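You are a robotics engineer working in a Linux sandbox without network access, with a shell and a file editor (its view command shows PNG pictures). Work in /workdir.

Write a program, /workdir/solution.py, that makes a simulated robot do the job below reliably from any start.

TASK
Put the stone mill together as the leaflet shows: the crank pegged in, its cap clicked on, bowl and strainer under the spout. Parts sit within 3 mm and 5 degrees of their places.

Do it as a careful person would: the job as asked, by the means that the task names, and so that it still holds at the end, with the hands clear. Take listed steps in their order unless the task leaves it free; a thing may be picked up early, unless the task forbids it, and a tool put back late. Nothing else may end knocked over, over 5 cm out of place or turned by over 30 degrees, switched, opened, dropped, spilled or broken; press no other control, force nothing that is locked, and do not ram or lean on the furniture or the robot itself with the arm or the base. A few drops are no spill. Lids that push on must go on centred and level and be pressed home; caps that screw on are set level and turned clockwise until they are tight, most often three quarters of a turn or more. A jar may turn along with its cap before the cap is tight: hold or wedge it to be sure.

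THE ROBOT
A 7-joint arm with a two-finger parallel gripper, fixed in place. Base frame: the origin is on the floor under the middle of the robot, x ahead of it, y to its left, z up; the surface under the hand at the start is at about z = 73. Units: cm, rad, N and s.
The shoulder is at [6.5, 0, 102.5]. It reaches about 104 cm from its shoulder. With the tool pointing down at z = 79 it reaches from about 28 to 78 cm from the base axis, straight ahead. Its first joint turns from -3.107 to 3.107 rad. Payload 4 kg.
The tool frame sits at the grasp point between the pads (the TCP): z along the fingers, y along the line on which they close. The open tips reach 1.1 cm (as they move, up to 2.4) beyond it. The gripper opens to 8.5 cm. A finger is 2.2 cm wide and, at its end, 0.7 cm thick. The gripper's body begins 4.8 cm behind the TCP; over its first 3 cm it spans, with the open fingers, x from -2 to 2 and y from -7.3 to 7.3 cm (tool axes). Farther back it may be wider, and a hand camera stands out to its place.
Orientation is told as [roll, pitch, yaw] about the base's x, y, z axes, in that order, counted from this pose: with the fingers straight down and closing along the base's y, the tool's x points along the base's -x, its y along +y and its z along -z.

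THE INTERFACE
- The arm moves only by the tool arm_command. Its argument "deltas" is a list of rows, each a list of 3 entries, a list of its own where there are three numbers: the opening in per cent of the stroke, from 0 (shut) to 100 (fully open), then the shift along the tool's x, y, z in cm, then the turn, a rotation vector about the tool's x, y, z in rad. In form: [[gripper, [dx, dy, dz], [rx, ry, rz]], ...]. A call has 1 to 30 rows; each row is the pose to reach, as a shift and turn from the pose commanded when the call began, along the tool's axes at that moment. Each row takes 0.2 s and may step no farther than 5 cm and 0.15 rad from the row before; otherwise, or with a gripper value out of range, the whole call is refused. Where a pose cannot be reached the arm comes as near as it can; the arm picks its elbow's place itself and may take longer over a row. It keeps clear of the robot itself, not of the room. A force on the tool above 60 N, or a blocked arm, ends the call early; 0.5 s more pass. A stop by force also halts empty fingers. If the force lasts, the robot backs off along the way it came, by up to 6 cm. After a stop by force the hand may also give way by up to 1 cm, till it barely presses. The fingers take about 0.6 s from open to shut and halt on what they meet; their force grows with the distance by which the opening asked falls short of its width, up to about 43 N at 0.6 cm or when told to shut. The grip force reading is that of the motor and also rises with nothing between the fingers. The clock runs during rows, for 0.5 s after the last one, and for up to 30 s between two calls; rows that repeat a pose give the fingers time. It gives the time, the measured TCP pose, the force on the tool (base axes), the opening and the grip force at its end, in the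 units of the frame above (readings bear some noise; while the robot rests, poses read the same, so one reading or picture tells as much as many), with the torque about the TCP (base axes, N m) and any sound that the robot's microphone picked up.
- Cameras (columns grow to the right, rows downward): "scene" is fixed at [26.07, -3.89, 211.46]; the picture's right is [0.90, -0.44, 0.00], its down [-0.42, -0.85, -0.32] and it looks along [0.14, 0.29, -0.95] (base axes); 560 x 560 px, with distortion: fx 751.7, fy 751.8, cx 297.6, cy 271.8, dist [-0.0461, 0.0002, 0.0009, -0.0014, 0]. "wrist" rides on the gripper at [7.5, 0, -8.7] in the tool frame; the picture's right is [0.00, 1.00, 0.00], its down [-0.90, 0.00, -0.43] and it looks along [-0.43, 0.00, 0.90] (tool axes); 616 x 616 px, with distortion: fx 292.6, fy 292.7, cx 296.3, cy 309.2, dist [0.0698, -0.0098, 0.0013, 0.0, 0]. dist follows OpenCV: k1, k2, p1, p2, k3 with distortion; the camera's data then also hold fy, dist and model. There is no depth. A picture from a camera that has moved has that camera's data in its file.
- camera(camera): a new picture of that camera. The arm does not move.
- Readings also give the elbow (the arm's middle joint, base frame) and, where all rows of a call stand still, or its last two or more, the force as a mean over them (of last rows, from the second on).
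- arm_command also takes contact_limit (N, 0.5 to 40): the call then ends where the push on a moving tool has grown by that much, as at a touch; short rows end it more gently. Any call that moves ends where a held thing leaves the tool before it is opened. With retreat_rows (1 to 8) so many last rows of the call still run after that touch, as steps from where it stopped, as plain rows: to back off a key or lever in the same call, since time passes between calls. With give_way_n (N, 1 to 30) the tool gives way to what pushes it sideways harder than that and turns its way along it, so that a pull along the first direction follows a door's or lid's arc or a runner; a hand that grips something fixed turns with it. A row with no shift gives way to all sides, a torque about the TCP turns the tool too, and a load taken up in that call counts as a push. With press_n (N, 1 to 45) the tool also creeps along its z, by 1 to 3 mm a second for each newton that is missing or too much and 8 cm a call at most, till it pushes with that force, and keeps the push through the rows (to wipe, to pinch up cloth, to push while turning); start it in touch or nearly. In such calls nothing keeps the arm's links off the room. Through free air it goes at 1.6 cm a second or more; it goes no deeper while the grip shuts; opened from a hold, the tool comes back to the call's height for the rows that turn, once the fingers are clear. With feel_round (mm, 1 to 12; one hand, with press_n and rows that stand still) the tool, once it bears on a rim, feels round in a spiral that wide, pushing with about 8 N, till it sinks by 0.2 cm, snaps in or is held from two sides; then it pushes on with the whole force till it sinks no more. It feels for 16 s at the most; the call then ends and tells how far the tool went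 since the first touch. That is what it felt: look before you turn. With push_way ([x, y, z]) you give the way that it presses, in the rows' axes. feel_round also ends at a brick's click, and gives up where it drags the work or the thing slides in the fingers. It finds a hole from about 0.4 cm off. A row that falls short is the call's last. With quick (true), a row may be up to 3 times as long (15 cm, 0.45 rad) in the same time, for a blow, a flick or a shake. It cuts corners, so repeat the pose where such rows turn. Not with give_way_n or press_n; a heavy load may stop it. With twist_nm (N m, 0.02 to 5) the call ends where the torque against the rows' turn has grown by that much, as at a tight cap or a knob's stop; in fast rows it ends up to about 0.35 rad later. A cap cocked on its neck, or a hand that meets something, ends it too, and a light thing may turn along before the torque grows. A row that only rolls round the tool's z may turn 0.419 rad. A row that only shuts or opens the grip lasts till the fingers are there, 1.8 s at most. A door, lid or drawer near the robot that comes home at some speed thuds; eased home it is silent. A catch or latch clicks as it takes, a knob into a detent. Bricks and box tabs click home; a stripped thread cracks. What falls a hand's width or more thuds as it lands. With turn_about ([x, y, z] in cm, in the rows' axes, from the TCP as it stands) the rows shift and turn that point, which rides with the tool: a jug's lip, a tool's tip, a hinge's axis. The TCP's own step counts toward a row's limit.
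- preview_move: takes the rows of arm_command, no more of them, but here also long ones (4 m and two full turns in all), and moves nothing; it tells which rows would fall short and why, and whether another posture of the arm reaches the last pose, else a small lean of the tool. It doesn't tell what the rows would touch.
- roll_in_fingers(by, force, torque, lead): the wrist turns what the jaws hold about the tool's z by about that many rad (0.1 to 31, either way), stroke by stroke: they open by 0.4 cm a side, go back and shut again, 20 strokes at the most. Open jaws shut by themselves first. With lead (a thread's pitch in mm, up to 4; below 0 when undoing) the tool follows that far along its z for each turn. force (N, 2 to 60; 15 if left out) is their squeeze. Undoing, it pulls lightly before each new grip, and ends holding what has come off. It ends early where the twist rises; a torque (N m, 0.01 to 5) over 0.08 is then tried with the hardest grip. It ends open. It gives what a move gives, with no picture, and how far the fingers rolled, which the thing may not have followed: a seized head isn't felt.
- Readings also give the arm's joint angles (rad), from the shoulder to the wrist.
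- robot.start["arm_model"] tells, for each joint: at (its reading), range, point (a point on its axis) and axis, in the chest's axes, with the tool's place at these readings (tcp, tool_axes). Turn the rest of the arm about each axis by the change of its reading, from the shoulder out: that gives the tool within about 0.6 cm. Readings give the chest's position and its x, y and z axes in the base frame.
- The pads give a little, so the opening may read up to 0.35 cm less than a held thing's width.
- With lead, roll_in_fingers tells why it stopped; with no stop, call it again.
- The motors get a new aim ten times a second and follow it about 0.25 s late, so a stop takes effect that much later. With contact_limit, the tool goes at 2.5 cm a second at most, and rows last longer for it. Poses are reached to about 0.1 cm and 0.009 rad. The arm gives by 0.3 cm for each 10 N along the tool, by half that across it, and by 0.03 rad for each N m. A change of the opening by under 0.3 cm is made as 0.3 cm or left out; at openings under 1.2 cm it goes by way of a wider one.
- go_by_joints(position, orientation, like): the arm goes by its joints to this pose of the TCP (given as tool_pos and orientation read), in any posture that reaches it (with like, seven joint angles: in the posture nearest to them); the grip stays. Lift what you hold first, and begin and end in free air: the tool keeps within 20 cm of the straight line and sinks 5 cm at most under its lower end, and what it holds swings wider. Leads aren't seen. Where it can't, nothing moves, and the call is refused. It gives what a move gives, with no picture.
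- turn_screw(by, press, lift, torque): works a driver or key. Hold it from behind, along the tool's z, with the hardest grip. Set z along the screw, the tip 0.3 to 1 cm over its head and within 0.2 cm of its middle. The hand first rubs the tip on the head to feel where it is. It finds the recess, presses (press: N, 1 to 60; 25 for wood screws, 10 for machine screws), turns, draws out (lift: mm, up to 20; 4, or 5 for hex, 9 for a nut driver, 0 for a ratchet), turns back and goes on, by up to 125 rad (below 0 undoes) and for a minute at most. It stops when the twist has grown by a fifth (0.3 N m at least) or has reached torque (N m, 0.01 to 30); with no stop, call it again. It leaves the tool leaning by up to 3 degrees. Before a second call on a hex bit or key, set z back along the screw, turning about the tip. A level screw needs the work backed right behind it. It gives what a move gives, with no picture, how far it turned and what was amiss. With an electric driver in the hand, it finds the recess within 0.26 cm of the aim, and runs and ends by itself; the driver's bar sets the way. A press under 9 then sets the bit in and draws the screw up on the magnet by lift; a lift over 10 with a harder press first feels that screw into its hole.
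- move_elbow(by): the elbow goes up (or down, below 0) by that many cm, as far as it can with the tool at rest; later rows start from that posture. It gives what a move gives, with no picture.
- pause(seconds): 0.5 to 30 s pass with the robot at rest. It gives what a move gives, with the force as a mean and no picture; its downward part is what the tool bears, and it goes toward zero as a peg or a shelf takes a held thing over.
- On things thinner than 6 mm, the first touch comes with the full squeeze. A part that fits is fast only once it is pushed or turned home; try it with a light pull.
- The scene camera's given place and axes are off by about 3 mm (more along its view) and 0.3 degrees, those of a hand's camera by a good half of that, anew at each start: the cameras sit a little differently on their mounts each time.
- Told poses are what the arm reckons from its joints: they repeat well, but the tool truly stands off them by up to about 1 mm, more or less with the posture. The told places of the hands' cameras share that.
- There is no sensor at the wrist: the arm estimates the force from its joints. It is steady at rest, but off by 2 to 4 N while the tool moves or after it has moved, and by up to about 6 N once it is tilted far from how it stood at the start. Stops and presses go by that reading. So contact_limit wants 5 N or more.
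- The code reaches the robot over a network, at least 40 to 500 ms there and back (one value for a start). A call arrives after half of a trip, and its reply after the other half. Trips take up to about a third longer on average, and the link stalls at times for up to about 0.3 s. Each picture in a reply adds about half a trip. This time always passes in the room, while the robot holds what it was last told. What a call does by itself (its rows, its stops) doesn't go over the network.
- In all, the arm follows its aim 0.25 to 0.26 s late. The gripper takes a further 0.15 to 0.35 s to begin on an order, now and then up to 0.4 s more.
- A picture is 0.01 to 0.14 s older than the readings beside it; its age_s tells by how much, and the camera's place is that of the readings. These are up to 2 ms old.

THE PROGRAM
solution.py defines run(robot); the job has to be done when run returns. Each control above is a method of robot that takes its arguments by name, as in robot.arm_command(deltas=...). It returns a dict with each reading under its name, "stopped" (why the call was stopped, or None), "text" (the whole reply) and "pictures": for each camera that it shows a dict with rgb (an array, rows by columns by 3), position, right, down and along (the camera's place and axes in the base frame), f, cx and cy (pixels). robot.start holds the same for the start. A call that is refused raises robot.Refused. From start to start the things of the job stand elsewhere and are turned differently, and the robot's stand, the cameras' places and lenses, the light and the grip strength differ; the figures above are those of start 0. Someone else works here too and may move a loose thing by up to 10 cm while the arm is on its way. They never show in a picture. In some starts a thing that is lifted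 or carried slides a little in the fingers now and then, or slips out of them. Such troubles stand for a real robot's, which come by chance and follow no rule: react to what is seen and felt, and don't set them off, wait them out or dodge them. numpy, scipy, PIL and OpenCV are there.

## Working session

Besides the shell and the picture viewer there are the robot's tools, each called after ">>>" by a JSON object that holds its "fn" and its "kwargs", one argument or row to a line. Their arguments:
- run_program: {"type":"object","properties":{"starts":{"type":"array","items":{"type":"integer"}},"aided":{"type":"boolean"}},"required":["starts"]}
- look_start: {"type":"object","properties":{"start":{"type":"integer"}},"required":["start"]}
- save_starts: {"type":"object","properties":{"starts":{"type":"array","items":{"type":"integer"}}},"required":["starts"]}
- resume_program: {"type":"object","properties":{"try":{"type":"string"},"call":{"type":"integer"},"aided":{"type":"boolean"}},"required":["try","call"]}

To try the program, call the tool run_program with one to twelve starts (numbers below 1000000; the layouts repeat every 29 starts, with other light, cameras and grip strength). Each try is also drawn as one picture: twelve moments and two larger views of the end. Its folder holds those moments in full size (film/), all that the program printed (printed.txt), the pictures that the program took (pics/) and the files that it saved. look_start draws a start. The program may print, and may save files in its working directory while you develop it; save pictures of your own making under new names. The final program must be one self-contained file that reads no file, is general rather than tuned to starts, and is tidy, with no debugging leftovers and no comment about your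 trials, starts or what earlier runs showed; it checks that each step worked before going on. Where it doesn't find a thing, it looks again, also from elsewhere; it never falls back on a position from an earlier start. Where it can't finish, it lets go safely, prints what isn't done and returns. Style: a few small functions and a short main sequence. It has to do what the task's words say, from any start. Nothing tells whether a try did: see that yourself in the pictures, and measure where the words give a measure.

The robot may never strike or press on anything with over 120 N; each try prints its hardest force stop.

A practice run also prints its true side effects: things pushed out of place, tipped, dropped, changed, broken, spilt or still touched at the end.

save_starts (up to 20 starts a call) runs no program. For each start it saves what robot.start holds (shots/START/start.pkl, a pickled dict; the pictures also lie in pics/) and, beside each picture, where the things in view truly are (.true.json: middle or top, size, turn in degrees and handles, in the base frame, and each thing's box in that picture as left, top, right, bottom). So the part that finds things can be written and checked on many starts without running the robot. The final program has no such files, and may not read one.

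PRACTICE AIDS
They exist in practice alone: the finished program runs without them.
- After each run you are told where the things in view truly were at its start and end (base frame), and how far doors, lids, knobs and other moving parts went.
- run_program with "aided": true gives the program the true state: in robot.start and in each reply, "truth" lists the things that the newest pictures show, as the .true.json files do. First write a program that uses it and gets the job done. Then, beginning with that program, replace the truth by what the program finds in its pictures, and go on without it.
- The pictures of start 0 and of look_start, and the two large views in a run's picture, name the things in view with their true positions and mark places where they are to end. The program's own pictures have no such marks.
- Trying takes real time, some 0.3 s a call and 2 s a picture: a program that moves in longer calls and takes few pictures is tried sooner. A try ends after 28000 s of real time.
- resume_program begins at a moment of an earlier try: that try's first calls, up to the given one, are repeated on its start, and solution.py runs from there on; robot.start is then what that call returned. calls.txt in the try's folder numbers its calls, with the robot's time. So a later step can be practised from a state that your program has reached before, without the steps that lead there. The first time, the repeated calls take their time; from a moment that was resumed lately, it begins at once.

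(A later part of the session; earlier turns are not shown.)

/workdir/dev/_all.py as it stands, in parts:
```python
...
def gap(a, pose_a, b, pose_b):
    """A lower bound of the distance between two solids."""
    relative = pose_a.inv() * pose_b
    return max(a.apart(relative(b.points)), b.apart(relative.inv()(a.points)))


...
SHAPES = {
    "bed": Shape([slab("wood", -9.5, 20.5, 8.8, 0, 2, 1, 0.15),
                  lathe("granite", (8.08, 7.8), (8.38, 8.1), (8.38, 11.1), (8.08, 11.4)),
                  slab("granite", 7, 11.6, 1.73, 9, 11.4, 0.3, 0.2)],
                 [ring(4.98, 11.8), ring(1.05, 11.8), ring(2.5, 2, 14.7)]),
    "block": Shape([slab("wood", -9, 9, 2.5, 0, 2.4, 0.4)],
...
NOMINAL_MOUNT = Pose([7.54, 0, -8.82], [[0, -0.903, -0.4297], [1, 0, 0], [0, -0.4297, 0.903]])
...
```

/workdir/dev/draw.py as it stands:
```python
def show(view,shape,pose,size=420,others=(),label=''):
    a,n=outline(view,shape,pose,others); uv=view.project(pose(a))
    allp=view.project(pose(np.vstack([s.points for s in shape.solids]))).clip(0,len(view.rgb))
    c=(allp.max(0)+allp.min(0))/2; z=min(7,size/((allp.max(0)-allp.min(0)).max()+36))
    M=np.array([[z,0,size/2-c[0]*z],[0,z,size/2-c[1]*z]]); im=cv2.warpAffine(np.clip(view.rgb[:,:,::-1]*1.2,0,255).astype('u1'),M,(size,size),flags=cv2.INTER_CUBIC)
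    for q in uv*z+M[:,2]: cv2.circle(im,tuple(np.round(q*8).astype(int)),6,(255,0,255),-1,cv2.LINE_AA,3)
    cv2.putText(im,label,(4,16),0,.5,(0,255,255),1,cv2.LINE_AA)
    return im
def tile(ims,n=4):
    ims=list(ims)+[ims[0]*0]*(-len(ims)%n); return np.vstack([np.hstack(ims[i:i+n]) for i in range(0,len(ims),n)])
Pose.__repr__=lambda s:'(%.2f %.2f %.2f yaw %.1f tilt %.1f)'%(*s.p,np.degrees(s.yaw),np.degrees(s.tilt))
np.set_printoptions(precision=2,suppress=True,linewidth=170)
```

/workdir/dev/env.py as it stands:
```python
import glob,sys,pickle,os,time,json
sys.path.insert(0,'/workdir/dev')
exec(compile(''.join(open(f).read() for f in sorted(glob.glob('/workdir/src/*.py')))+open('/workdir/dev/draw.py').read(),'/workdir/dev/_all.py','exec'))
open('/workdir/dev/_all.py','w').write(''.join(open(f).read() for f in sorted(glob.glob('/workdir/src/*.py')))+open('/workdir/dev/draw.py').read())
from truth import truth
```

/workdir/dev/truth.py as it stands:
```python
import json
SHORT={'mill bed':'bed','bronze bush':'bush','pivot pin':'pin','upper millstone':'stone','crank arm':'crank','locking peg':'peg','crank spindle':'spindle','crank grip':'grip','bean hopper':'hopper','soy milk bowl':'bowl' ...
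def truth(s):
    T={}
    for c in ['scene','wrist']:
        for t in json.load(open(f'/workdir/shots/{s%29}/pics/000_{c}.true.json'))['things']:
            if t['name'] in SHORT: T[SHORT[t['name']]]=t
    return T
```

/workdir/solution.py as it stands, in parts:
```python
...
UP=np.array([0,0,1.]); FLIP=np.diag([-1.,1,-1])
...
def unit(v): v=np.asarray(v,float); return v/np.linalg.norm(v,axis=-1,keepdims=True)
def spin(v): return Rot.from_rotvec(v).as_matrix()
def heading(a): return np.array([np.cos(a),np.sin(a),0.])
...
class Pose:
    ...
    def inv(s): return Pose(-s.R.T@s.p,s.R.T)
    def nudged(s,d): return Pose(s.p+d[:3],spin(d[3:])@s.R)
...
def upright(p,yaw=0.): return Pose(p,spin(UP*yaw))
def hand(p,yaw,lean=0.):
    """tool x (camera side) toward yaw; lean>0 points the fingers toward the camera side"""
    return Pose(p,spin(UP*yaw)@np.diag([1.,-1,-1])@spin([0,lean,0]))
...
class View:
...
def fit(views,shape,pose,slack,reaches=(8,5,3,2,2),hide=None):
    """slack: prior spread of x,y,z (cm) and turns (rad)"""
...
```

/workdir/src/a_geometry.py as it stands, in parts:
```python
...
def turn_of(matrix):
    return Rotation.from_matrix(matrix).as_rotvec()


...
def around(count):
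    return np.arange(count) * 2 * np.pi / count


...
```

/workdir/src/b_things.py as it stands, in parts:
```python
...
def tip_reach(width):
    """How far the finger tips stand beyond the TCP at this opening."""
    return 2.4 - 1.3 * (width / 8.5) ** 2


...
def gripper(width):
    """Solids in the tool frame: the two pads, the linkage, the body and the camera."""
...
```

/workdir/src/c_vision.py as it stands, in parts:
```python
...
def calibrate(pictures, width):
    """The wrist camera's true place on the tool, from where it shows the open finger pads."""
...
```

View /workdir/pics/a.png

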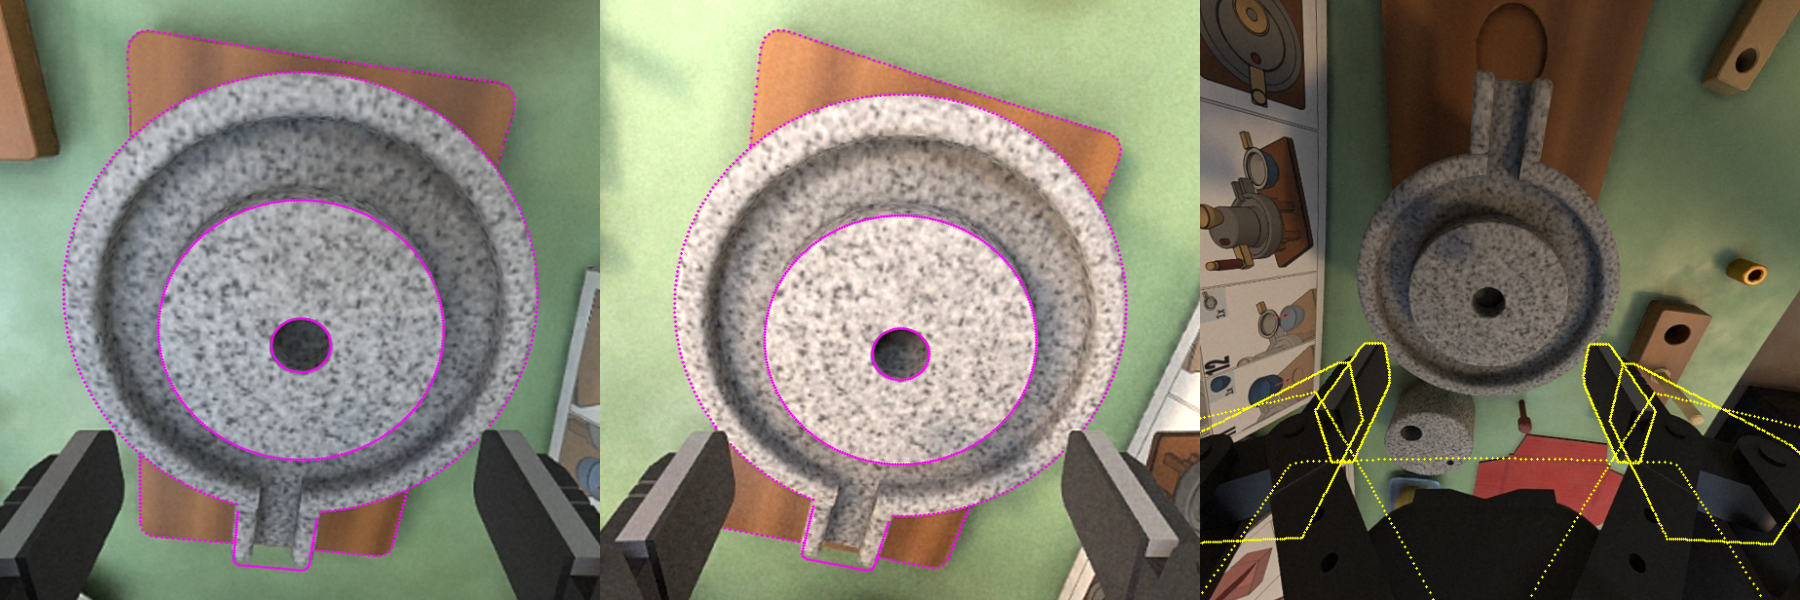

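```bash
cd /workdir/src && cat > d_arm.py <<'E'
# ---------------------------------------------------------------- the arm

SHOULDER = np.array([6.0, 0.0, 102.5])
UPPER_ARM, FOREARM, HAND = 42.08, 31.43, 31.0
LONGEST_SPAN = 72.9
TOOL_AT_ZERO = np.diag([-1.0, 1, -1])
OPEN = 8.5


class Trouble(Exception):
    """A step did not go as it should."""


def span_to(tool):
    return np.linalg.norm(tool(-HAND * UP) - SHOULDER)


def posture(tool):
    """Joint angles that reach this pose with the elbow up, or None."""
    wrist, span = tool(-HAND * UP) - SHOULDER, span_to(tool)
    if not 26 < span < LONGEST_SPAN:
        return None
    base = np.arctan2(wrist[1], wrist[0])
    elbow = np.arccos((span ** 2 - UPPER_ARM ** 2 - FOREARM ** 2) / (2 * UPPER_ARM * FOREARM))
    lift = np.arccos(wrist[2] / span) - np.arctan2(FOREARM * np.sin(elbow), UPPER_ARM + FOREARM * np.cos(elbow))
    R = (spin(UP * base) @ spin(Y * (lift + elbow))).T @ tool.R
    roll, bend, twist = np.arctan2(R[1, 2], R[0, 2]), np.arccos(R[2, 2]), np.arctan2(R[2, 1], R[2, 0])
    if bend > 1.95 or abs(roll) > 2.0 or abs(twist) > 2.85:
        return None
    return [base, lift, 0.0, elbow, -roll, bend, twist]


def within_reach(tool):
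    """The same TCP, with the wrist leaned toward the shoulder as far as that needs."""
    across = unit(np.cross(tool.p - SHOULDER, UP))
    for _ in range(200):
        if span_to(tool) < LONGEST_SPAN:
            break
        tool = tool.turned(across * 0.004, tool.p)
    return tool


def to_polar(tool):
    """Radius, azimuth, height, lean (two numbers) and twist of the tool about the arm's base."""
    x, y, _ = tool.p - SHOULDER
    azimuth = np.arctan2(y, x)
    R = spin(-UP * azimuth) @ tool.R
    lean = unit(np.cross(-UP, R[:, 2])) * np.arccos(np.clip(-R[2, 2], -1, 1))
    return np.array([np.hypot(x, y), azimuth, tool.p[2], lean[0], lean[1], Pose(R=spin(-lean) @ R).yaw])


def from_polar(radius, azimuth, z, lean_x, lean_y, twist):
    R = spin(UP * azimuth) @ spin([lean_x, lean_y, 0]) @ hand([0, 0, 0], twist).R
    return Pose(SHOULDER * X + radius * heading(azimuth) + UP * z, R)


class Arm:
    """Moves the tool to poses in the base frame. aim is the pose last commanded."""

    def __init__(self, robot):
        self.robot, self.opening, self.mount = robot, OPEN, NOMINAL_MOUNT
        self.note(robot.start)
        self.aim = self.pose

    def note(self, reply):
        self.pose = Pose(reply["tool_pos"], Rotation.from_euler("xyz", reply["orientation"]).as_matrix() @ TOOL_AT_ZERO)
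        self.width, self.force, self.reply = reply["grip_width"], np.array(reply["ft_force"]), reply

    def follow(self, poses, **options):
        """Runs through the poses and tells whether the arm got to the last one."""
        for first in range(0, len(poses), 30):
            part = poses[first:first + 30]
            rows = [[float(self.opening / OPEN * 100), step.p.tolist(), turn_of(step.R).tolist()]
                    for step in (self.aim.inv() * pose for pose in part)]
            self.note(self.robot.arm_command(deltas=rows, **options))
            ended = self.reply["stopped"] or "out of reach" in self.reply["text"]
            self.aim = self.pose if ended or "press_n" in options else part[-1]
            if ended:
                return False
        return True

    def line(self, goal, stride=2.0, **options):
        step = np.r_[goal.p - self.aim.p, turn_of(goal.R @ self.aim.R.T)]
        count = int(max(np.linalg.norm(step[:3]) / stride, np.linalg.norm(step[3:]) / 0.08)) + 1
        return self.follow([self.aim.nudged(step * k / count) for k in range(1, count + 1)] + [goal], **options)

    def travel(self, goal, height):
        """Up to the height, round the base, and down to the goal."""
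        start, end = to_polar(self.aim), to_polar(goal)
        over = [np.r_[c[:2], max(c[2], height), c[3:]] for c in (start, end)]
        poses = []
        for a, b in zip([start] + over, over + [end]):
            change = abs(b - a)
            count = int(max(np.linalg.norm(change[:3] * [1, max(a[0], b[0]), 1]) / 3.5,
                            (change[1] + change[3:].sum()) / 0.12)) + 1
            poses += [within_reach(from_polar(*(a + (b - a) * k / count))) for k in range(1, count + 1)]
        if not self.follow(poses + poses[-1:]):
            raise Trouble("the arm was stopped on its way: %s" % self.reply["stopped"])

    def swing(self, goal):
        """Goes to a pose in free air by the joints, which also brings the elbow back up."""
        angles = Rotation.from_matrix(goal.R @ TOOL_AT_ZERO).as_euler("xyz")
        self.note(self.robot.go_by_joints(position=goal.p.tolist(), orientation=angles.tolist(),
                                          like=[float(a) for a in posture(goal)]))
        self.aim = self.pose if self.reply["stopped"] else goal

    def grip(self, opening):
        self.opening = min(opening, OPEN)
        self.follow([self.aim] * 2)
        return self.width

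    def picture(self, camera="wrist"):
        return self.robot.camera(camera=camera)["pictures"][camera]

    def look(self):
        return View(self.picture(), self.mount, self.width)

    def aim_for(self, goal, view):
        """What to command so that the tool, which sags under a load, gets to a pose seen in this view."""
        return goal * view.tool.inv() * self.aim


E
cat > f_plan.py <<'E'
# ---------------------------------------------------------------- choosing a grasp

Part = namedtuple("Part", "name parent place depth width tips way", defaults=[-UP])

# In the leaflet's order. place: in the parent's frame. depth: how far the part goes in, along way.
# width: between the fingers. tips: how high over the part's foot the finger tips end.
PARTS = [
    Part("bush", "bed", Pose([0, 0, 10.2]), 1.6, 2.0, 1.0),
    Part("pin", "bush", Pose(), 2.2, 1.0, 2.6),
    Part("stone", "bed", Pose([0, 0, 11.8]), 2.8, 7.2, 2.8),
    Part("crank", "stone", Pose([-6.72, 0, 2.18]), 2.7, 2.6, 0.35, X),
    Part("peg", "stone", Pose([-3.55, 0, 2.32]), 3.1, 1.58, 3.25),
    Part("spindle", "crank", Pose([-3, 0, 0.1]), 1.8, 1.2, 4.4),
    Part("grip", "spindle", Pose([0, 0, 2.25]), 5.85, 2.6, 2.4),
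    Part("cap", "spindle", Pose([0, 0, 7.3]), 0.8, 2.18, 0.35),
    Part("hopper", "stone", Pose([2.7, 0, 4.2]), 1.2, 5.38, 2.9),
    Part("bowl", "bed", Pose([14.7, 0, 1.7]), 0.5, 0.4, 2.4),
    Part("strainer", "bowl", Pose([0, 0, 2.15]), 2.1, 1.6, 1.7),
]
KEYED = ("stone", "crank", "strainer")
LEANS = np.radians([0, 10, -10, 20, -20, 30, -30])
BOWL_SLOPE = 0.16


def grasps(part):
    """Ways to hold a part, as tool poses in its frame, each with a cost."""
    def pinch(x, yaw, lean, y=0.0):
        tool = hand([x, y, part.tips + 0.5 + 0.61 * abs(np.sin(lean))], yaw, lean)
        return tool * Pose(UP * (0.5 - tip_reach(part.width)))

    if part.name == "stone":
        return [(pinch(-1.25, side * np.pi / 2, lean), abs(lean) * 30)
                for side in (-1, 1) for lean in (0, 0.035, -0.035)]
    if part.name == "bowl":
        return [(pinch(0, 0, lean, side * 4.0).turned(-side * BOWL_SLOPE * X, np.array([0, side * 4.0, 3.2])), abs(lean) * 3)
                for side in (-1, 1) for lean in LEANS]
    if part.name in KEYED:
        x = {"crank": -2.2, "strainer": 6.0}[part.name]
        return [(pinch(x, yaw, lean), abs(lean) * 3) for yaw in (0, np.pi) for lean in LEANS]
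    return [(pinch(0, 0, lean), abs(lean) * 3) for lean in LEANS]


def opening_for(part):
    return OPEN if part.name == "stone" else min(OPEN, max(part.width + 1.6, 2.4))


def crowding(tool, width, obstacles):
    """A cost for how near the gripper comes to things; large where it would touch."""
    cost = 0.0
    for index, piece in enumerate(gripper(round(width, 1))):
        margin = 1.0 if index < 4 else 2.5
        middle = tool(piece.middle)
        for solid, pose in obstacles:
            if np.linalg.norm(pose(solid.middle) - middle) < piece.radius + solid.radius + margin:
                room = gap(piece, tool, solid, pose)
                cost += max(0, 1 - room / margin) ** 2 + (20 - 20 * room) * (room < 0)
    return cost


def best_turn(part, pose, grasp, width, obstacles, rise):
    """The cheapest turn of a round part about its own axis for this grasp: cost and the part's pose."""
    best = (np.inf, None)
    for yaw in [0] if part.name in KEYED else around(24):
        turned = pose * upright([0, 0, 0], yaw)
        tool = turned * grasp
        joints = posture(tool)
        if joints and posture(tool + UP * rise):
            cost = 0.1 * joints[6] ** 2 + 0.3 * max(0, span_to(tool + UP * rise) - 70)
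            if cost < best[0]:
                best = min(best, (cost + crowding(tool, width, obstacles), turned), key=lambda c: c[0])
    return best


def plan(bench, part):
    """The part's pose, turned to suit, and the grasp that serves both where it lies and where it goes."""
    obstacles, best = bench.solids(without=part.name), (np.inf, None, None)
    rise = part.depth + 1 if part.way[2] else 0
    for grasp, cost in grasps(part):
        if cost < best[0]:
            taking, pose = best_turn(part, bench.poses[part.name], grasp, opening_for(part), obstacles,
                                     0.5 if part.name == "stone" else 2.5)
            putting, _ = best_turn(part, bench.place_of(part), grasp, part.width + 1, obstacles, rise)
            best = min(best, (cost + taking + putting, pose, grasp), key=lambda c: c[0])
    return best


E
cat > e_bench.py <<'E'
# ---------------------------------------------------------------- what stands where

class Bench:
    """The poses of the things, as last seen."""

    def __init__(self):
        self.poses, self.mounted = {}, []

    def solids(self, without=None):
        return [(solid, pose) for name, pose in self.poses.items() if name != without
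                for solid in SHAPES[name].solids]

    def top(self, without=None):
        return max(pose(solid.points)[:, 2].max() for solid, pose in self.solids(without))

    def place_of(self, part):
        place = self.poses[part.parent] * part.place
        return upright(place.p, self.poses["bed"].yaw) if part.name == "strainer" else place

    def refine(self, name, views, slack, reaches=(8, 5, 3, 2, 2)):
        pose, support = fit(views, SHAPES[name], self.poses[name], slack, self.solids(without=name), reaches)
        return pose, support


E
cat > g_steps.py <<'E'
# ---------------------------------------------------------------- steps

def overhead(azimuth, radius, z):
    """The tool pose that has the wrist camera look straight down from this place."""
    tool = hand([0, 0, 0], azimuth, np.radians(25))
    return tool + (SHOULDER * X + radius * heading(azimuth) + UP * z - tool(NOMINAL_MOUNT.p))


def in_hand(bench, part, view, held):
    """The held part's pose in the tool frame, measured in this view."""
    pose, pads = view.tool * held, view.tool(UP * (tip_reach(part.width) - 1))
    x, y, z = view.tool.R.T
    slack = [np.r_[shift, 0, 0, 0] for shift in (0.15 * x, 0.05 * y, 0.15 * z)]
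    slack += [np.r_[np.cross(turn, pose.p - pads), turn] for turn in (0.01 * x, 0.04 * y, 0.01 * z)]
    pose, support = fit([view], SHAPES[part.name], pose, slack, bench.solids(without=part.name))
    return view.tool.inv() * pose, support


def take(arm, bench, part):
    cost, pose, grasp = plan(bench, part)
    if pose is None:
        raise Trouble("out of reach")
    bench.poses[part.name] = pose
    top = max(pose(solid.points)[:, 2].max() for solid in SHAPES[part.name].solids)
    hover = pose * grasp
    hover = within_reach(hover + UP * (top + 4.5 - hover.p[2]))
    arm.opening = OPEN
    arm.travel(hover, bench.top() + 6)
    view = arm.look()
    pose, support = bench.refine(part.name, [view], [0.4, 0.4, 0.1, 0, 0, 0.05 * (part.name in KEYED) + 1e-9])
    log('hover', part, view, pose, support, bench, cost=cost, lean=np.degrees(np.pi - (pose * grasp).tilt))
    if support < 0.35:
        raise Trouble("not where it was")
    bench.poses[part.name] = pose
    goal = arm.aim_for(pose * grasp, view)
    arm.opening = opening_for(part)
    shift = pose.R @ X * -0.35 * (part.name == "stone")
    arm.line(within_reach(goal + shift + UP * (top + 2.8 - goal.p[2])))
    if not arm.line(goal + shift, 0.4, contact_limit=10):
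        raise Trouble("the fingers met something")
    arm.line(goal)
    width = arm.grip(0)
    say(arm, 'gripped')
    if abs(width - part.width) > 0.5:
        raise Trouble("the fingers did not close on it")
    arm.line(within_reach(goal + UP * 2.5), 0.6)
    say(arm, 'lifted')
    return grasp.inv()


def measure_mill(bench, part, view):
    chain = [part.parent]
    while chain[0] != "bed":
        chain.insert(0, next(p.parent for p in PARTS if p.name == chain[0]))
    for name in chain:
        slack = {"bed": [0.3, 0.3, 0.3, 0.002, 0.002, 0.01], "stone": [0.05, 0.05, 0.1, 0.002, 0.002, 0.05],
                 "crank": [0.1, 0.1, 0.05, 0.005, 0.01, 0.02], "spindle": [0.05, 0.05, 0.03, 0.015, 0.015, 0]
                 }.get(name, [0.05, 0.05, 0.05, 0, 0, 0])
        pose, support = bench.refine(name, [view], slack)
        log('  mill ' + name, name, view, pose, support, bench)
        change, moved = pose * bench.poses[name].inv(), [name]
        for other in PARTS:
            if other.parent in moved and other.name in bench.mounted:
                moved.append(other.name)
        for other in moved:
            bench.poses[other] = change * bench.poses[other]


def put(arm, bench, part, held):
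    rise = part.depth + 1 if part.way[2] else 0
    _, place = best_turn(part, bench.place_of(part), held.inv(), part.width + 1, bench.solids(without=part.name), rise)
    turn = Pose(R=(bench.place_of(part).inv() * place).R)
    bed = bench.poses["bed"]
    way = bed.R @ part.way
    out = bed.R @ X * 2.5 * (part.parent == "bowl" or part.name == "bowl")
    hang = -min((arm.aim * held)(solid.points)[:, 2].min() for solid in SHAPES[part.name].solids) + arm.aim.p[2]
    stand_off = 0.4 if part.name == "strainer" else 1.0
    arm.travel(place * held.inv() + (out - way * (part.depth + stand_off)), bench.top(part.name) + hang + 3)
    for _ in range(3):
        view = arm.look()
        held, support = in_hand(bench, part, view, held)
        bench.poses[part.name] = view.tool * held
        log('held', part, view, view.tool * held, support, bench, held=held)
        measure_mill(bench, part, view)
        place = bench.place_of(part) * turn
        way = bench.poses[part.parent].R @ part.way
        goal = arm.aim_for(place * held.inv(), view)
        before = arm.aim
        arm.line(goal + (out - way * (part.depth + stand_off)))
        print('   correction', arm.aim.p - before.p)
        if np.linalg.norm(arm.aim.p - before.p) < 0.2:
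            break
    arm.line(goal + -way * (part.depth + 0.3))
    done = arm.line(goal + way * 0.3, 0.15, contact_limit=8)
    say(arm, 'inserted %s left %.2f' % (done, (place.p - (arm.pose * held).p) @ way))
    view = arm.look()
    log('in', part, view, view.tool * held, 0, bench)
    if part.name == "cap":
        arm.follow([arm.aim] * 15, press_n=25, push_way=(arm.aim.R.T @ way).tolist())
        say(arm, 'pressed left %.2f' % ((place.p - (arm.pose * held).p) @ way))
    arm.grip(part.width + 1.3)
    if part.name == "stone":
        arm.line(arm.aim + place.R @ X * -0.35)
    bench.poses[part.name] = place
    bench.mounted.append(part.name)
    arm.line(within_reach(arm.aim + UP * 5))
    arm.grip(OPEN)
    view = arm.look()
    pose, support = bench.refine(part.name, [view], [0.2, 0.2, 0.3, 0.01, 0.01, 0.02])
    log('seated', part, view, pose, support, bench, off=pose.p - place.p)


E
cat > /workdir/dev/aided.py <<'E'
import pickle
SHORT={'mill bed':'bed','bronze bush':'bush','pivot pin':'pin','upper millstone':'stone','crank arm':'crank','locking peg':'peg','crank spindle':'spindle','crank grip':'grip','bean hopper':'hopper','soy milk bowl':'bowl','strainer':'strainer','spindle cap':'cap','peg block':'block'}
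TRUE={}; IMS=[]; RAW={}
def true_pose(t):
    n=SHORT[t['name']]; yaw=np.radians(t['yaw'])
    return upright(np.array([*t['centre'][:2],t['foot_top_z'][0]])-{'bed':5.5,'strainer':1.5}.get(n,0)*heading(yaw),yaw)
def picture(self,camera='wrist'):
    r=self.robot.camera(camera=camera)
    for t in r.get('truth') or []:
        if t['name'] in SHORT: TRUE[SHORT[t['name']]]=true_pose(t); RAW[SHORT[t['name']]]=t
    return r['pictures'][camera]
Arm.picture=picture
def log(tag,part,view,pose,support,bench,**kw):
    n=getattr(part,'name',part)
    print(tag,n,pose,'sup %.2f'%support,'true',TRUE.get(n),'tilt',RAW.get(n,{}).get('tilt'),'err',pose.p-TRUE[n].p if n in TRUE else '',kw or '')
    if not tag.startswith('  mill bed'): IMS.append(show(view,SHAPES[n],pose,300,bench.solids(without=n),'%s %s %.2f'%(tag.strip(),n,support)))
def say(s,tag): print('  ',tag,'t',s.reply['time_s'],'lag',s.pose.p-s.aim.p,'F',s.force,'T',s.reply['ft_torque'],'w',s.width,'gf',s.reply['gripper_force'],[l for l in s.reply['text'].split('\n') if l.split(':')[0] not in ('time_s','tool_pos','orientation','ft_force','ft_torque','grip_width','gripper_force','joint angles','elbow','chest position','chest axes',"joints allow a turn about the tool's z of",'truth')])
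def run(robot):
    arm=Arm(robot); bench=Bench()
    b=next(t for t in robot.start['truth'] if t['name']=='mill bed'); az=np.arctan2(b['centre'][1],b['centre'][0]-6)
    arm.swing(overhead(az+.6,36,118)); pics=[arm.picture()]
    for a in (0,-.6): arm.travel(overhead(az+a,36,118),0); pics.append(arm.picture())
    arm.picture('scene')
    arm.mount=calibrate(pics,arm.width); bench.poses.update(TRUE)
    try:
        for part in PARTS:
            print('==',part.name)
            for k in range(3):
                try:
                    held=take(arm,bench,part); put(arm,bench,part,held); break
                except Trouble as e:
                    print('TROUBLE',e); say(arm,'state'); arm.grip(OPEN); arm.line(within_reach(arm.aim+UP*6)); arm.picture(); arm.picture('scene'); bench.poses[part.name]=TRUE[part.name]; print(RAW[part.name])
            else: break
            cv2.imwrite('dbg_%s.png'%part.name,tile(IMS,6)); IMS.clear()
    finally:
        if IMS: cv2.imwrite('dbg_last.png',tile(IMS,6))
E
cd /workdir && cat src/*.py dev/draw.py dev/aided.py > solution.py && python3 -c "
import sys; sys.path.insert(0,'dev')
from env import *
print(posture(hand([3.51,45.88,101.65],np.pi)))
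t=hand([50,30,80],1,.3); u=from_polar(*to_polar(t)); print(abs(u.R-t.R).max(),u.p)
t=hand([80,0,80],0); print(within_reach(t),within_reach(t).R)
for g,c in grasps(PARTS[9])[:8:7]: print(g.p,g.R[:,2])
"
```

```text
[np.float64(1.6250151495211034), np.float64(0.3846701811945261), 0.0, np.float64(1.4717266040209895), np.float64(-0.0), np.float64(1.2851958683742777), np.float64(1.5165775040686897)]
9.69280211648993e-13 [50. 30. 80.]
(80.00 0.00 80.00 yaw 0.0 tilt 177.0) [[ 1.    0.    0.05]
 [ 0.   -1.    0.  ]
 [ 0.05  0.   -1.  ]]
[ 0.   -4.25  4.78] [ 0.    0.16 -0.99]
[0.   4.25 4.78] [ 0.   -0.16 -0.99]
```

>>> {"fn": "run_program", "kwargs": {
  "starts": [14],
  "aided": true
}}

```text
start 14: the program ran to its end; ended at 210 s after 134 calls; force stops 0; side effects: none; picture: runs/009_start14/film.png
truly, at the start (base frame, cm): mill bed middle [49.1, 37.8, 78.9], turned -43.0 degrees; bronze bush middle [42.2, 22.3, 74.1], turned 178.0 degrees; pivot pin middle [26.6, 35.7, 75.6], turned -42.0 degrees; upper millstone middle [31.5, 56.1, 75.7], turned -121.0 degrees; crank arm middle [41.2, 12.2, 74.0], turned -100.0 degrees; locking peg middle [25.1, 27.8, 75.1], turned 166.0 degrees; crank spindle middle [32.8, 30.1, 77.7], turned -42.0 degrees; crank grip middle [44.6, 0.8, 75.5], turned 46.0 degrees; bean hopper middle [22.1, 21.1, 75.3], turned -148.0 degrees; soy milk bowl middle [71.0, 5.6, 75.1], turned -52.0 degrees; strainer middle [55.7, -0.6, 74.4], turned 58.0 degrees; spindle cap middle [18.3, 33.6, 73.7], turned -137.0 degrees; peg block middle [31.8, 31.0, 74.2], turned -42.0 degrees; mill leaflet middle [77.0, 43.8, 86.3], turned -38.0 degrees
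truly, at the end (base frame, cm): mill bed middle [49.1, 37.8, 78.9], turned -43.0 degrees; bronze bush middle [43.0, 19.4, 74.0], turned -164.0 degrees; upper millstone middle [45.8, 41.6, 87.5], turned -38.0 degrees; crank arm middle [32.3, 53.8, 74.0], turned 134.0 degrees; locking peg middle [42.4, 44.0, 92.3], turned 154.0 degrees; crank spindle middle [35.6, 50.2, 75.5], turned -133.0 degrees; crank grip middle [54.1, 10.9, 74.3], turned 94.0 degrees; bean hopper middle [22.1, 21.1, 75.3], turned -148.0 degrees; soy milk bowl middle [71.0, 5.6, 75.1], turned -52.0 degrees; strainer middle [55.7, -0.6, 74.4], turned 58.0 degrees; spindle cap middle [18.3, 33.6, 73.7], turned -137.0 degrees; peg block middle [31.8, 31.0, 74.2], turned -42.0 degrees; mill leaflet middle [77.0, 43.8, 86.3], turned -38.0 degrees
truly, parts that move: red cake box lid flap turns from 90 (shut) to 0 (open) degrees: 0 at the start, 0 to 0 on the way, 0 at the end; red cake box right lid wing turns from 90 (shut) to 0 (open) degrees: 0 at the start, 0 to 0 on the way, 0 at the end; red cake box lid turns from 90 (shut) to 0 (open) degrees: 0 at the start, 0 to 0 on the way, 0 at the end; red cake box left lid wing turns from 90 (shut) to 0 (open) degrees: 0 at the start, 0 to 0 on the way, 0 at the end
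 0.1) sup 0.43 true (45.80 41.60 84.80 yaw -38.0 tilt 0.0) tilt 0 err [-0.67 -0.01 -0.16] 
  mill crank crank (40.04 45.97 86.82 yaw -41.1 tilt 0.1) sup 0.26 true (32.30 53.80 73.00 yaw 134.0 tilt 0.0) tilt 180 err [ 7.74 -7.83 13.82] 
   correction [-0.04 -0.12 -0.05]
   inserted True left -0.37 t 171.4 lag [ 0.04  0.   -0.05] F [ 0.  -1.   0.6] T [0.07, 0.27, 0.16] w 1.16 gf 39.8 []
in spindle (37.81 47.95 86.57 yaw 48.8 tilt 0.0) sup 0.00 true (37.80 47.90 86.50 yaw -74.0 tilt 0.0) tilt 1 err [0.01 0.05 0.07] 
seated spindle (37.94 47.96 86.76 yaw 48.9 tilt 0.1) sup 0.22 true (35.60 50.20 74.30 yaw -133.0 tilt 0.0) tilt 90 err [ 2.34 -2.24 12.46] {'off': array([ 0.17,  0.02, -0.16])}
== grip
hover grip (44.60 0.83 73.02 yaw 1.0 tilt 0.0) sup 0.92 true (44.60 0.80 73.00 yaw 46.0 tilt 0.0) tilt 0 err [-0.    0.03  0.02] {'cost': np.float64(0.21552368547326567), 'lean': np.float64(0.0)}
   gripped t 189.2 lag [-0.06 -0.09  0.13] F [-1.5 -0.4  0.8] T [-0.13, -0.06, 0.15] w 2.52 gf 40.1 ['mean force: [-1.47, -0.38, 0.77]']
   lifted t 191.0 lag [-0.03 -0.05  0.09] F [-0.4 -1.3 -0.3] T [0.23, 0.14, -0.3] w 2.52 gf 40.1 []
TROUBLE the arm was stopped on its way: stopped in row 13: the held thing left the tool; the commanded pose is now the measured one
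   state t 194.0 lag [0. 0. 0.] F [-1.5  0.4  2.1] T [0.17, -0.09, 0.06] w 0.0 gf 28.7 ['heard: thud', 'stopped in row 13: the held thing left the tool; the commanded pose is now the measured one']
{'name': 'crank grip', 'centre': [54.1, 10.9, 74.3], 'size': [2.6, 2.6, 5.0], 'yaw': 94.0, 'tilt': 90, 'foot_top_z': [72.5, 76.1]}
hover grip (54.19 11.03 72.49 yaw 19.0 tilt 0.0) sup 0.25 true (54.10 10.90 72.50 yaw 94.0 tilt 0.0) tilt 90 err [ 0.09  0.13 -0.01] {'cost': np.float64(0.21670560051590962), 'lean': np.float64(0.0)}
TROUBLE not where it was
   state t 200.7 lag [0.01 0.   0.  ] F [0.3 1.4 1.1] T [-0.19, 0.24, -0.06] w 8.52 gf 0.0 []
{'name': 'crank grip', 'centre': [54.1, 10.9, 74.3], 'size': [2.6, 2.6, 5.0], 'yaw': 94.0, 'tilt': 90, 'foot_top_z': [72.5, 76.1]}
hover grip (54.19 11.02 72.49 yaw 19.0 tilt 0.0) sup 0.26 true (54.10 10.90 72.50 yaw 94.0 tilt 0.0) tilt 90 err [ 0.09  0.12 -0.01] {'cost': np.float64(0.21670560051590962), 'lean': np.float64(0.0)}
TROUBLE not where it was
   state t 207.0 lag [ 0.04 -0.01 -0.01] F [0.  1.7 3.3] T [-0.19, 0.31, 0.16] w 8.52 gf 0.1 []
{'name': 'crank grip', 'centre': [54.1, 10.9, 74.3], 'size': [2.6, 2.6, 5.0], 'yaw': 94.0, 'tilt': 90, 'foot_top_z': [72.5, 76.1]}
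```

```bash
cd /workdir && sed 's/np.float64//g' runs/009_start14/printed.txt | cut -c1-230 | head -90; ls runs/009_start14
```

```text
== bush
hover bush (42.21 22.37 72.97 yaw 28.0 tilt 0.0) sup 0.96 true (42.20 22.30 73.00 yaw 178.0 tilt 0.0) tilt 0 err [ 0.01  0.07 -0.03] {'cost': (46.86614178938946), 'lean': (1.4787793323740617e-06)}
   gripped t 23.6 lag [0.03 0.01 0.  ] F [-1.3  0.6  1.6] T [0.02, 0.08, 0.16] w 2.01 gf 40.0 ['mean force: [-1.33, 0.62, 1.61]']
   lifted t 25.4 lag [0. 0. 0.] F [-0.2  1.2  3.2] T [-0.19, 0.02, -0.04] w 0.0 gf 29.1 ['stopped in row 6: the held thing left the tool; the commanded pose is now the measured one']
held bush (44.98 41.57 85.85 yaw 46.9 tilt 0.0) sup 0.37 true (43.00 19.40 72.80 yaw -164.0 tilt 0.0) tilt 90 err [ 1.98 22.17 13.05] {'held': (-0.04 -0.01 3.31 yaw 0.0 tilt 180.0)}
  mill bed bed (45.11 41.62 72.97 yaw -42.6 tilt 0.1) sup 0.86 true (45.08 41.55 73.00 yaw -43.0 tilt 0.0) tilt 0 err [ 0.04  0.07 -0.03] 
   correction [ 0.12  0.04 -0.09]
   inserted False left 0.70 t 34.3 lag [0. 0. 0.] F [-0.4 -0.1  1.6] T [0.0, 0.11, 0.07] w 0.0 gf 29.6 ["stopped in row 14: the force on the tool changed by as much as was asked; the commanded pose now lies on the row's line, as f
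in bush (45.16 41.63 83.90 yaw 47.3 tilt 0.0) sup 0.00 true (43.00 19.40 72.80 yaw -164.0 tilt 0.0) tilt 90 err [ 2.16 22.23 11.1 ] 
seated bush (45.15 41.67 83.12 yaw 47.4 tilt 0.0) sup 0.66 true (43.00 19.40 72.80 yaw -164.0 tilt 0.0) tilt 90 err [ 2.15 22.27 10.32] {'off': array([ 0.04,  0.05, -0.05])}
== pin
hover pin (26.63 35.72 73.40 yaw 63.0 tilt 0.0) sup 0.98 true (26.60 35.70 73.40 yaw -42.0 tilt 0.0) tilt 0 err [ 0.03  0.02 -0.  ] {'cost': (0.7722170632916717), 'lean': (0.0)}
   gripped t 48.8 lag [ 0.04 -0.13 -0.01] F [-0.2 -1.1  2.5] T [0.14, 0.43, 0.23] w 1.0 gf 39.8 ['mean force: [-0.27, -1.05, 2.5]']
   lifted t 50.6 lag [ 0.   -0.09 -0.01] F [-0.2  0.1  2.1] T [-0.14, 0.2, -0.06] w 1.0 gf 40.2 []
held pin (45.10 41.52 86.39 yaw 47.8 tilt 0.0) sup 0.81 true (45.10 41.50 86.40 yaw -57.0 tilt 0.0) tilt 0 err [-0.    0.02 -0.01] {'held': (-0.05 0.01 4.98 yaw 0.0 tilt 180.0)}
  mill bed bed (45.14 41.62 72.98 yaw -42.6 tilt 0.1) sup 0.89 true (45.08 41.55 73.00 yaw -43.0 tilt 0.0) tilt 0 err [ 0.06  0.07 -0.02] 
  mill bush bush (45.13 41.63 83.17 yaw 47.4 tilt 0.1) sup 0.69 true (43.00 19.40 72.80 yaw -164.0 tilt 0.0) tilt 90 err [ 2.13 22.23 10.37] 
   correction [ 0.01  0.07 -0.02]
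   inserted True left 0.24 t 60.6 lag [0.05 0.04 0.56] F [ 0.1 -2.   8.8] T [-0.01, 0.28, 0.23] w 1.0 gf 39.2 []
in pin (45.13 41.73 83.42 yaw 47.3 tilt 0.0) sup 0.00 true (45.10 41.70 83.40 yaw -58.0 tilt 0.0) tilt 1 err [0.03 0.03 0.02] 
seated pin (45.09 41.70 83.16 yaw 47.4 tilt 0.1) sup 1.00 true (45.10 41.70 83.40 yaw -58.0 tilt 0.0) tilt 0 err [-0.01  0.   -0.24] {'off': array([-0.04,  0.07, -0.01])}
== stone
hover stone (31.50 56.16 72.98 yaw -121.0 tilt 0.0) sup 0.95 true (31.50 56.10 73.00 yaw -121.0 tilt 0.0) tilt 0 err [-0.    0.06 -0.02] {'cost': (0.2876776999740836), 'lean': (8.537736462515939e-07)}
   gripped t 78.2 lag [0.03 0.01 1.21] F [-1.7 -1.4 24.8] T [-1.24, 0.38, -0.13] w 7.16 gf 39.5 ['mean force: [-0.56, -0.7, 19.19]']
   lifted t 80.0 lag [-0.06 -0.11 -0.05] F [-1.3 -0.2 -8.9] T [0.2, -0.11, -0.24] w 7.16 gf 40.1 []
held stone (45.21 41.76 88.57 yaw -42.5 tilt 0.0) sup 0.40 true (45.20 41.50 87.10 yaw -42.0 tilt 0.0) tilt 1 err [0.01 0.26 1.47] {'held': (0.14 1.20 4.21 yaw 89.9 tilt 179.8)}
  mill bed bed (45.13 41.63 72.93 yaw -42.6 tilt 0.1) sup 0.82 true (45.08 41.55 73.00 yaw -43.0 tilt 0.0) tilt 0 err [ 0.05  0.08 -0.07] 
   correction [-0.1  -0.09 -0.05]
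   inserted False left 3.49 t 89.6 lag [0. 0. 0.] F [ 1.2 -0.2 -4.6] T [0.08, 0.32, -0.13] w 7.16 gf 39.8 ["stopped in row 5: the force on the tool changed by as much as was asked; the commanded pose now lies on the row's line, as
in stone (45.07 41.69 88.23 yaw -42.4 tilt 0.0) sup 0.00 true (45.10 41.40 86.80 yaw -42.0 tilt 0.0) tilt 0 err [-0.03  0.29  1.43] 
seated stone (45.22 41.90 84.61 yaw -41.9 tilt 0.1) sup 0.47 true (45.40 42.20 84.80 yaw -38.0 tilt 0.0) tilt 0 err [-0.18 -0.3  -0.19] {'off': array([ 0.1 ,  0.27, -0.12])}
== crank
hover crank (41.26 12.21 72.99 yaw -100.4 tilt 0.0) sup 0.88 true (41.20 12.20 73.00 yaw -100.0 tilt 0.0) tilt 0 err [ 0.06  0.01 -0.01] {'cost': (0.30582054489346355), 'lean': (0.0)}
   gripped t 105.9 lag [-0.03 -0.06  0.04] F [0.2 0.5 1. ] T [-0.04, 0.26, 0.04] w 2.6 gf 39.8 ['mean force: [0.14, 0.53, 1.08]']
   lifted t 107.7 lag [-0.03 -0.08  0.01] F [-0.2  2.2  1.3] T [-0.42, 0.07, -0.07] w 2.6 gf 40.0 []
held crank (37.42 48.73 86.98 yaw -42.6 tilt 0.2) sup 0.86 true (37.30 48.70 86.90 yaw -43.0 tilt 0.0) tilt 1 err [0.12 0.03 0.08] {'held': (-2.13 -0.01 2.60 yaw 180.0 tilt 180.0)}
  mill bed bed (45.22 41.56 72.99 yaw -42.6 tilt 0.1) sup 1.00 true (45.08 41.55 73.00 yaw -43.0 tilt 0.0) tilt 0 err [ 0.14  0.01 -0.01] 
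  mill stone stone (45.20 41.56 84.79 yaw -42.6 tilt 0.1) sup 0.00 true (45.40 42.20 84.80 yaw -38.0 tilt 0.0) tilt 0 err [-0.2  -0.64 -0.01] 
   correction [ 0.08 -0.1  -0.05]
   inserted False left 2.25 t 118.2 lag [0. 0. 0.] F [-0.6  0.5  1.9] T [0.08, 0.34, 0.03] w 2.6 gf 39.5 ["stopped in row 12: the force on the tool changed by as much as was asked; the commanded pose now lies on the row's line, as
in crank (38.59 47.57 86.91 yaw -42.2 tilt 0.0) sup 0.00 true (38.50 47.50 86.80 yaw -42.0 tilt 0.0) tilt 0 err [0.09 0.07 0.11] 
seated crank (40.25 46.00 87.00 yaw -42.6 tilt 0.1) sup 0.57 true (32.30 53.80 73.00 yaw 134.0 tilt 0.0) tilt 180 err [ 7.95 -7.8  14.  ] {'off': array([-0.01, -0.11,  0.04])}
== peg
hover peg (25.09 27.79 73.01 yaw 61.0 tilt 0.0) sup 1.00 true (25.10 27.80 73.00 yaw 166.0 tilt 0.0) tilt 0 err [-0.01 -0.01  0.01] {'cost': (1.1360468639435073), 'lean': (0.0)}
   gripped t 133.8 lag [ 0.07 -0.02  0.02] F [-0.7  0.8  1.6] T [-0.18, 0.05, 0.09] w 1.6 gf 39.4 ['mean force: [-0.64, 0.83, 1.69]']
   lifted t 135.6 lag [ 0.06  0.01 -0.02] F [1.  1.3 0.7] T [-0.16, 0.3, -0.15] w 1.6 gf 39.9 []
held peg (42.53 44.05 91.28 yaw 47.5 tilt 0.0) sup 1.00 true (42.50 44.00 91.20 yaw 153.0 tilt 0.0) tilt 1 err [0.03 0.05 0.08] {'held': (-0.01 -0.05 5.62 yaw 0.0 tilt 180.0)}
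  mill bed bed (45.11 41.63 72.97 yaw -42.6 tilt 0.1) sup 0.84 true (45.08 41.55 73.00 yaw -43.0 tilt 0.0) tilt 0 err [ 0.04  0.08 -0.03] 
  mill stone stone (45.14 41.64 84.74 yaw -40.9 tilt 0.1) sup 0.52 true (45.80 41.60 84.80 yaw -38.0 tilt 0.0) tilt 0 err [-0.66  0.04 -0.06] 
   correction [-0.08 -0.1  -0.12]
   inserted False left 3.14 t 143.7 lag [0. 0. 0.] F [ 0.3 -0.3  2.6] T [-0.12, 0.37, 0.09] w 1.6 gf 39.4 ["stopped in row 7: the force on the tool changed by as much as was asked; the commanded pose now lies on the row's line, as
in peg (42.45 43.99 90.22 yaw 49.0 tilt 0.0) sup 0.00 true (42.40 43.90 90.20 yaw 154.0 tilt 0.0) tilt 1 err [0.05 0.09 0.02] 
seated peg (42.64 43.88 87.01 yaw 49.1 tilt 0.0) sup 0.43 true (42.40 44.00 90.20 yaw 154.0 tilt 0.0) tilt 0 err [ 0.24 -0.12 -3.19] {'off': array([ 0.19, -0.08, -0.04])}
== spindle
hover spindle (32.85 30.11 73.60 yaw 78.0 tilt 0.0) sup 0.92 true (32.80 30.10 73.60 yaw -42.0 tilt 0.0) tilt 0 err [ 0.05  0.01 -0.  ] {'cost': (0.0285180499264474), 'lean': (0.0)}
   gripped t 158.9 lag [-0.02 -0.07  0.05] F [0.2 0.8 2.1] T [-0.24, 0.14, 0.03] w 1.21 gf 40.4 ['mean force: [0.25, 0.82, 2.05]']
   lifted t 160.7 lag [-0.01 -0.03  0.06] F [ 0.   0.7 -0.1] T [-0.15, 0.1, -0.28] w 1.21 gf 39.5 []
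held spindle (37.81 48.02 89.76 yaw 49.3 tilt 0.0) sup 0.97 true (37.80 48.00 89.70 yaw -73.0 tilt 0.0) tilt 0 err [0.01 0.02 0.06] {'held': (0.03 0.00 6.84 yaw 0.0 tilt 180.0)}
  mill bed bed (45.14 41.60 72.94 yaw -42.6 tilt 0.1) sup 0.79 true (45.08 41.55 73.00 yaw -43.0 tilt 0.0) tilt 0 err [ 0.06  0.05 -0.06] 
  mill stone stone (45.13 41.59 84.64 yaw -41.0 tilt 0.1) sup 0.43 true (45.80 41.60 84.80 yaw -38.0 tilt 0.0) tilt 0 err [-0.67 -0.01 -0.16] 
  mill crank crank (40.04 45.97 86.82 yaw -41.1 tilt 0.1) sup 0.26 true (32.30 53.80 73.00 yaw 134.0 tilt 0.0) tilt 180 err [ 7.74 -7.83 13.82] 
   correction [-0.04 -0.12 -0.05]
   inserted True left -0.37 t 171.4 lag [ 0.04  0.   -0.05] F [ 0.  -1.   0.6] T [0.07, 0.27, 0.16] w 1.16 gf 39.8 []
in spindle (37.81 47.95 86.57 yaw 48.8 tilt 0.0) sup 0.00 true (37.80 47.90 86.50 yaw -74.0 tilt 0.0) tilt 1 err [0.01 0.05 0.07] 
seated spindle (37.94 47.96 86.76 yaw 48.9 tilt 0.1) sup 0.22 true (35.60 50.20 74.30 yaw -133.0 tilt 0.0) tilt 90 err [ 2.34 -2.24 12.46] {'off': array([ 0.17,  0.02, -0.16])}
== grip
hover grip (44.60 0.83 73.02 yaw 1.0 tilt 0.0) sup 0.92 true (44.60 0.80 73.00 yaw 46.0 tilt 0.0) tilt 0 err [-0.    0.03  0.02] {'cost': (0.21552368547326567), 'lean': (0.0)}
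   gripped t 189.2 lag [-0.06 -0.09  0.13] F [-1.5 -0.4  0.8] T [-0.13, -0.06, 0.15] w 2.52 gf 40.1 ['mean force: [-1.47, -0.38, 0.77]']
   lifted t 191.0 lag [-0.03 -0.05  0.09] F [-0.4 -1.3 -0.3] T [0.23, 0.14, -0.3] w 2.52 gf 40.1 []
TROUBLE the arm was stopped on its way: stopped in row 13: the held thing left the tool; the commanded pose is now the measured one
   state t 194.0 lag [0. 0. 0.] F [-1.5  0.4  2.1] T [0.17, -0.09, 0.06] w 0.0 gf 28.7 ['heard: thud', 'stopped in row 13: the held thing left the tool; the commanded pose is now the measured one']
{'name': 'crank grip', 'centre': [54.1, 10.9, 74.3], 'size': [2.6, 2.6, 5.0], 'yaw': 94.0, 'tilt': 90, 'foot_top_z': [72.5, 76.1]}
hover grip (54.19 11.03 72.49 yaw 19.0 tilt 0.0) sup 0.25 true (54.10 10.90 72.50 yaw 94.0 tilt 0.0) tilt 90 err [ 0.09  0.13 -0.01] {'cost': (0.21670560051590962), 'lean': (0.0)}
TROUBLE not where it was
   state t 200.7 lag [0.01 0.   0.  ] F [0.3 1.4 1.1] T [-0.19, 0.24, -0.06] w 8.52 gf 0.0 []
{'name': 'crank grip', 'centre': [54.1, 10.9, 74.3], 'size': [2.6, 2.6, 5.0], 'yaw': 94.0, 'tilt': 90, 'foot_top_z': [72.5, 76.1]}
hover grip (54.19 11.02 72.49 yaw 19.0 tilt 0.0) sup 0.26 true (54.10 10.90 72.50 yaw 94.0 tilt 0.0) tilt 90 err [ 0.09  0.12 -0.01] {'cost': (0.21670560051590962), 'lean': (0.0)}
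TROUBLE not where it was
   state t 207.0 lag [ 0.04 -0.01 -0.01] F [0.  1.7 3.3] T [-0.19, 0.31, 0.16] w 8.52 gf 0.1 []
{'name': 'crank grip', 'centre': [54.1, 10.9, 74.3], 'size': [2.6, 2.6, 5.0], 'yaw': 94.0, 'tilt': 90, 'foot_top_z': [72.5, 76.1]}
calls.txt
dbg_bush.png
dbg_crank.png
dbg_last.png
dbg_peg.png
dbg_pin.png
dbg_spindle.png
dbg_stone.png
film
film.png
pics
printed.txt
solution.py
```

View /workdir/runs/009_start14/dbg_stone.png

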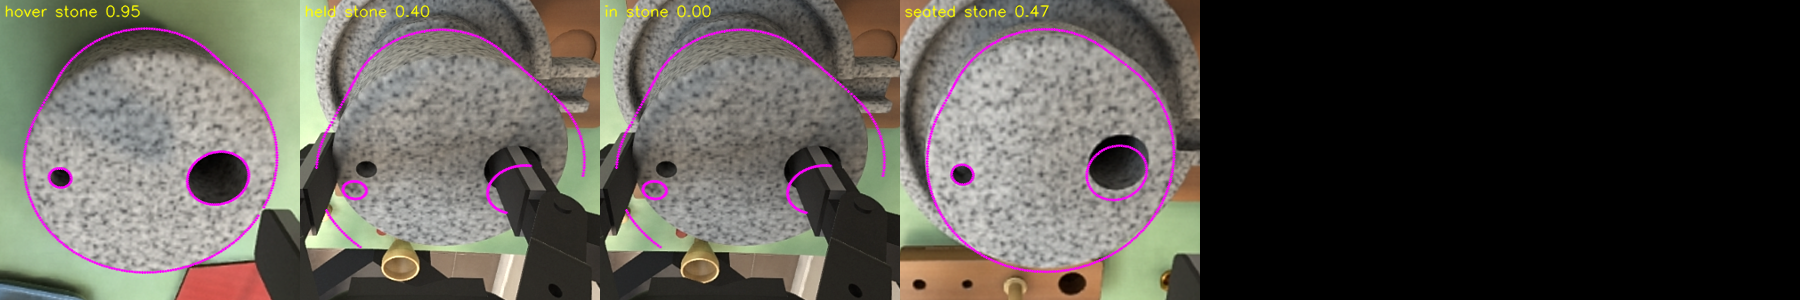

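```bash
cd /workdir && sed -n 1,24p runs/009_start14/calls.txt | cut -c1-260; ls runs/009_start14/pics | head -30 | tr '\n' ' '
```

```text
1 7.8 s go_by_joints
2 8.0 s camera
3 10.4 s arm_command
4 10.5 s camera
5 13.0 s arm_command
6 13.1 s camera
7 13.3 s camera
8 17.4 s arm_command
9 17.5 s camera
10 19.1 s arm_command
11 20.9 s arm_command
12 21.9 s arm_command
13 23.6 s arm_command
14 25.4 s arm_command
15 28.5 s arm_command
16 28.6 s camera
17 29.9 s arm_command
18 30.9 s arm_command
19 34.3 s arm_command
20 34.4 s camera
21 35.9 s arm_command
22 37.3 s arm_command
23 39.3 s arm_command
24 39.4 s camera
000_scene.json 000_scene.png 000_wrist.json 000_wrist.png 003_wrist.json 003_wrist.png 005_wrist.json 005_wrist.png 008_wrist.json 008_wrist.png 009_scene.json 009_scene.png 011_wrist.json 011_wrist.png 020_wrist.json 020_wrist.png 025_wrist.json 025_wrist.png 030_wrist.json 030_wrist.png 033_wrist.json 033_wrist.png 041_wrist.json 041_wrist.png 047_wrist.json 047_wrist.png 052_wrist.json 052_wrist.png 055_wrist.json 055_wrist.png 
```

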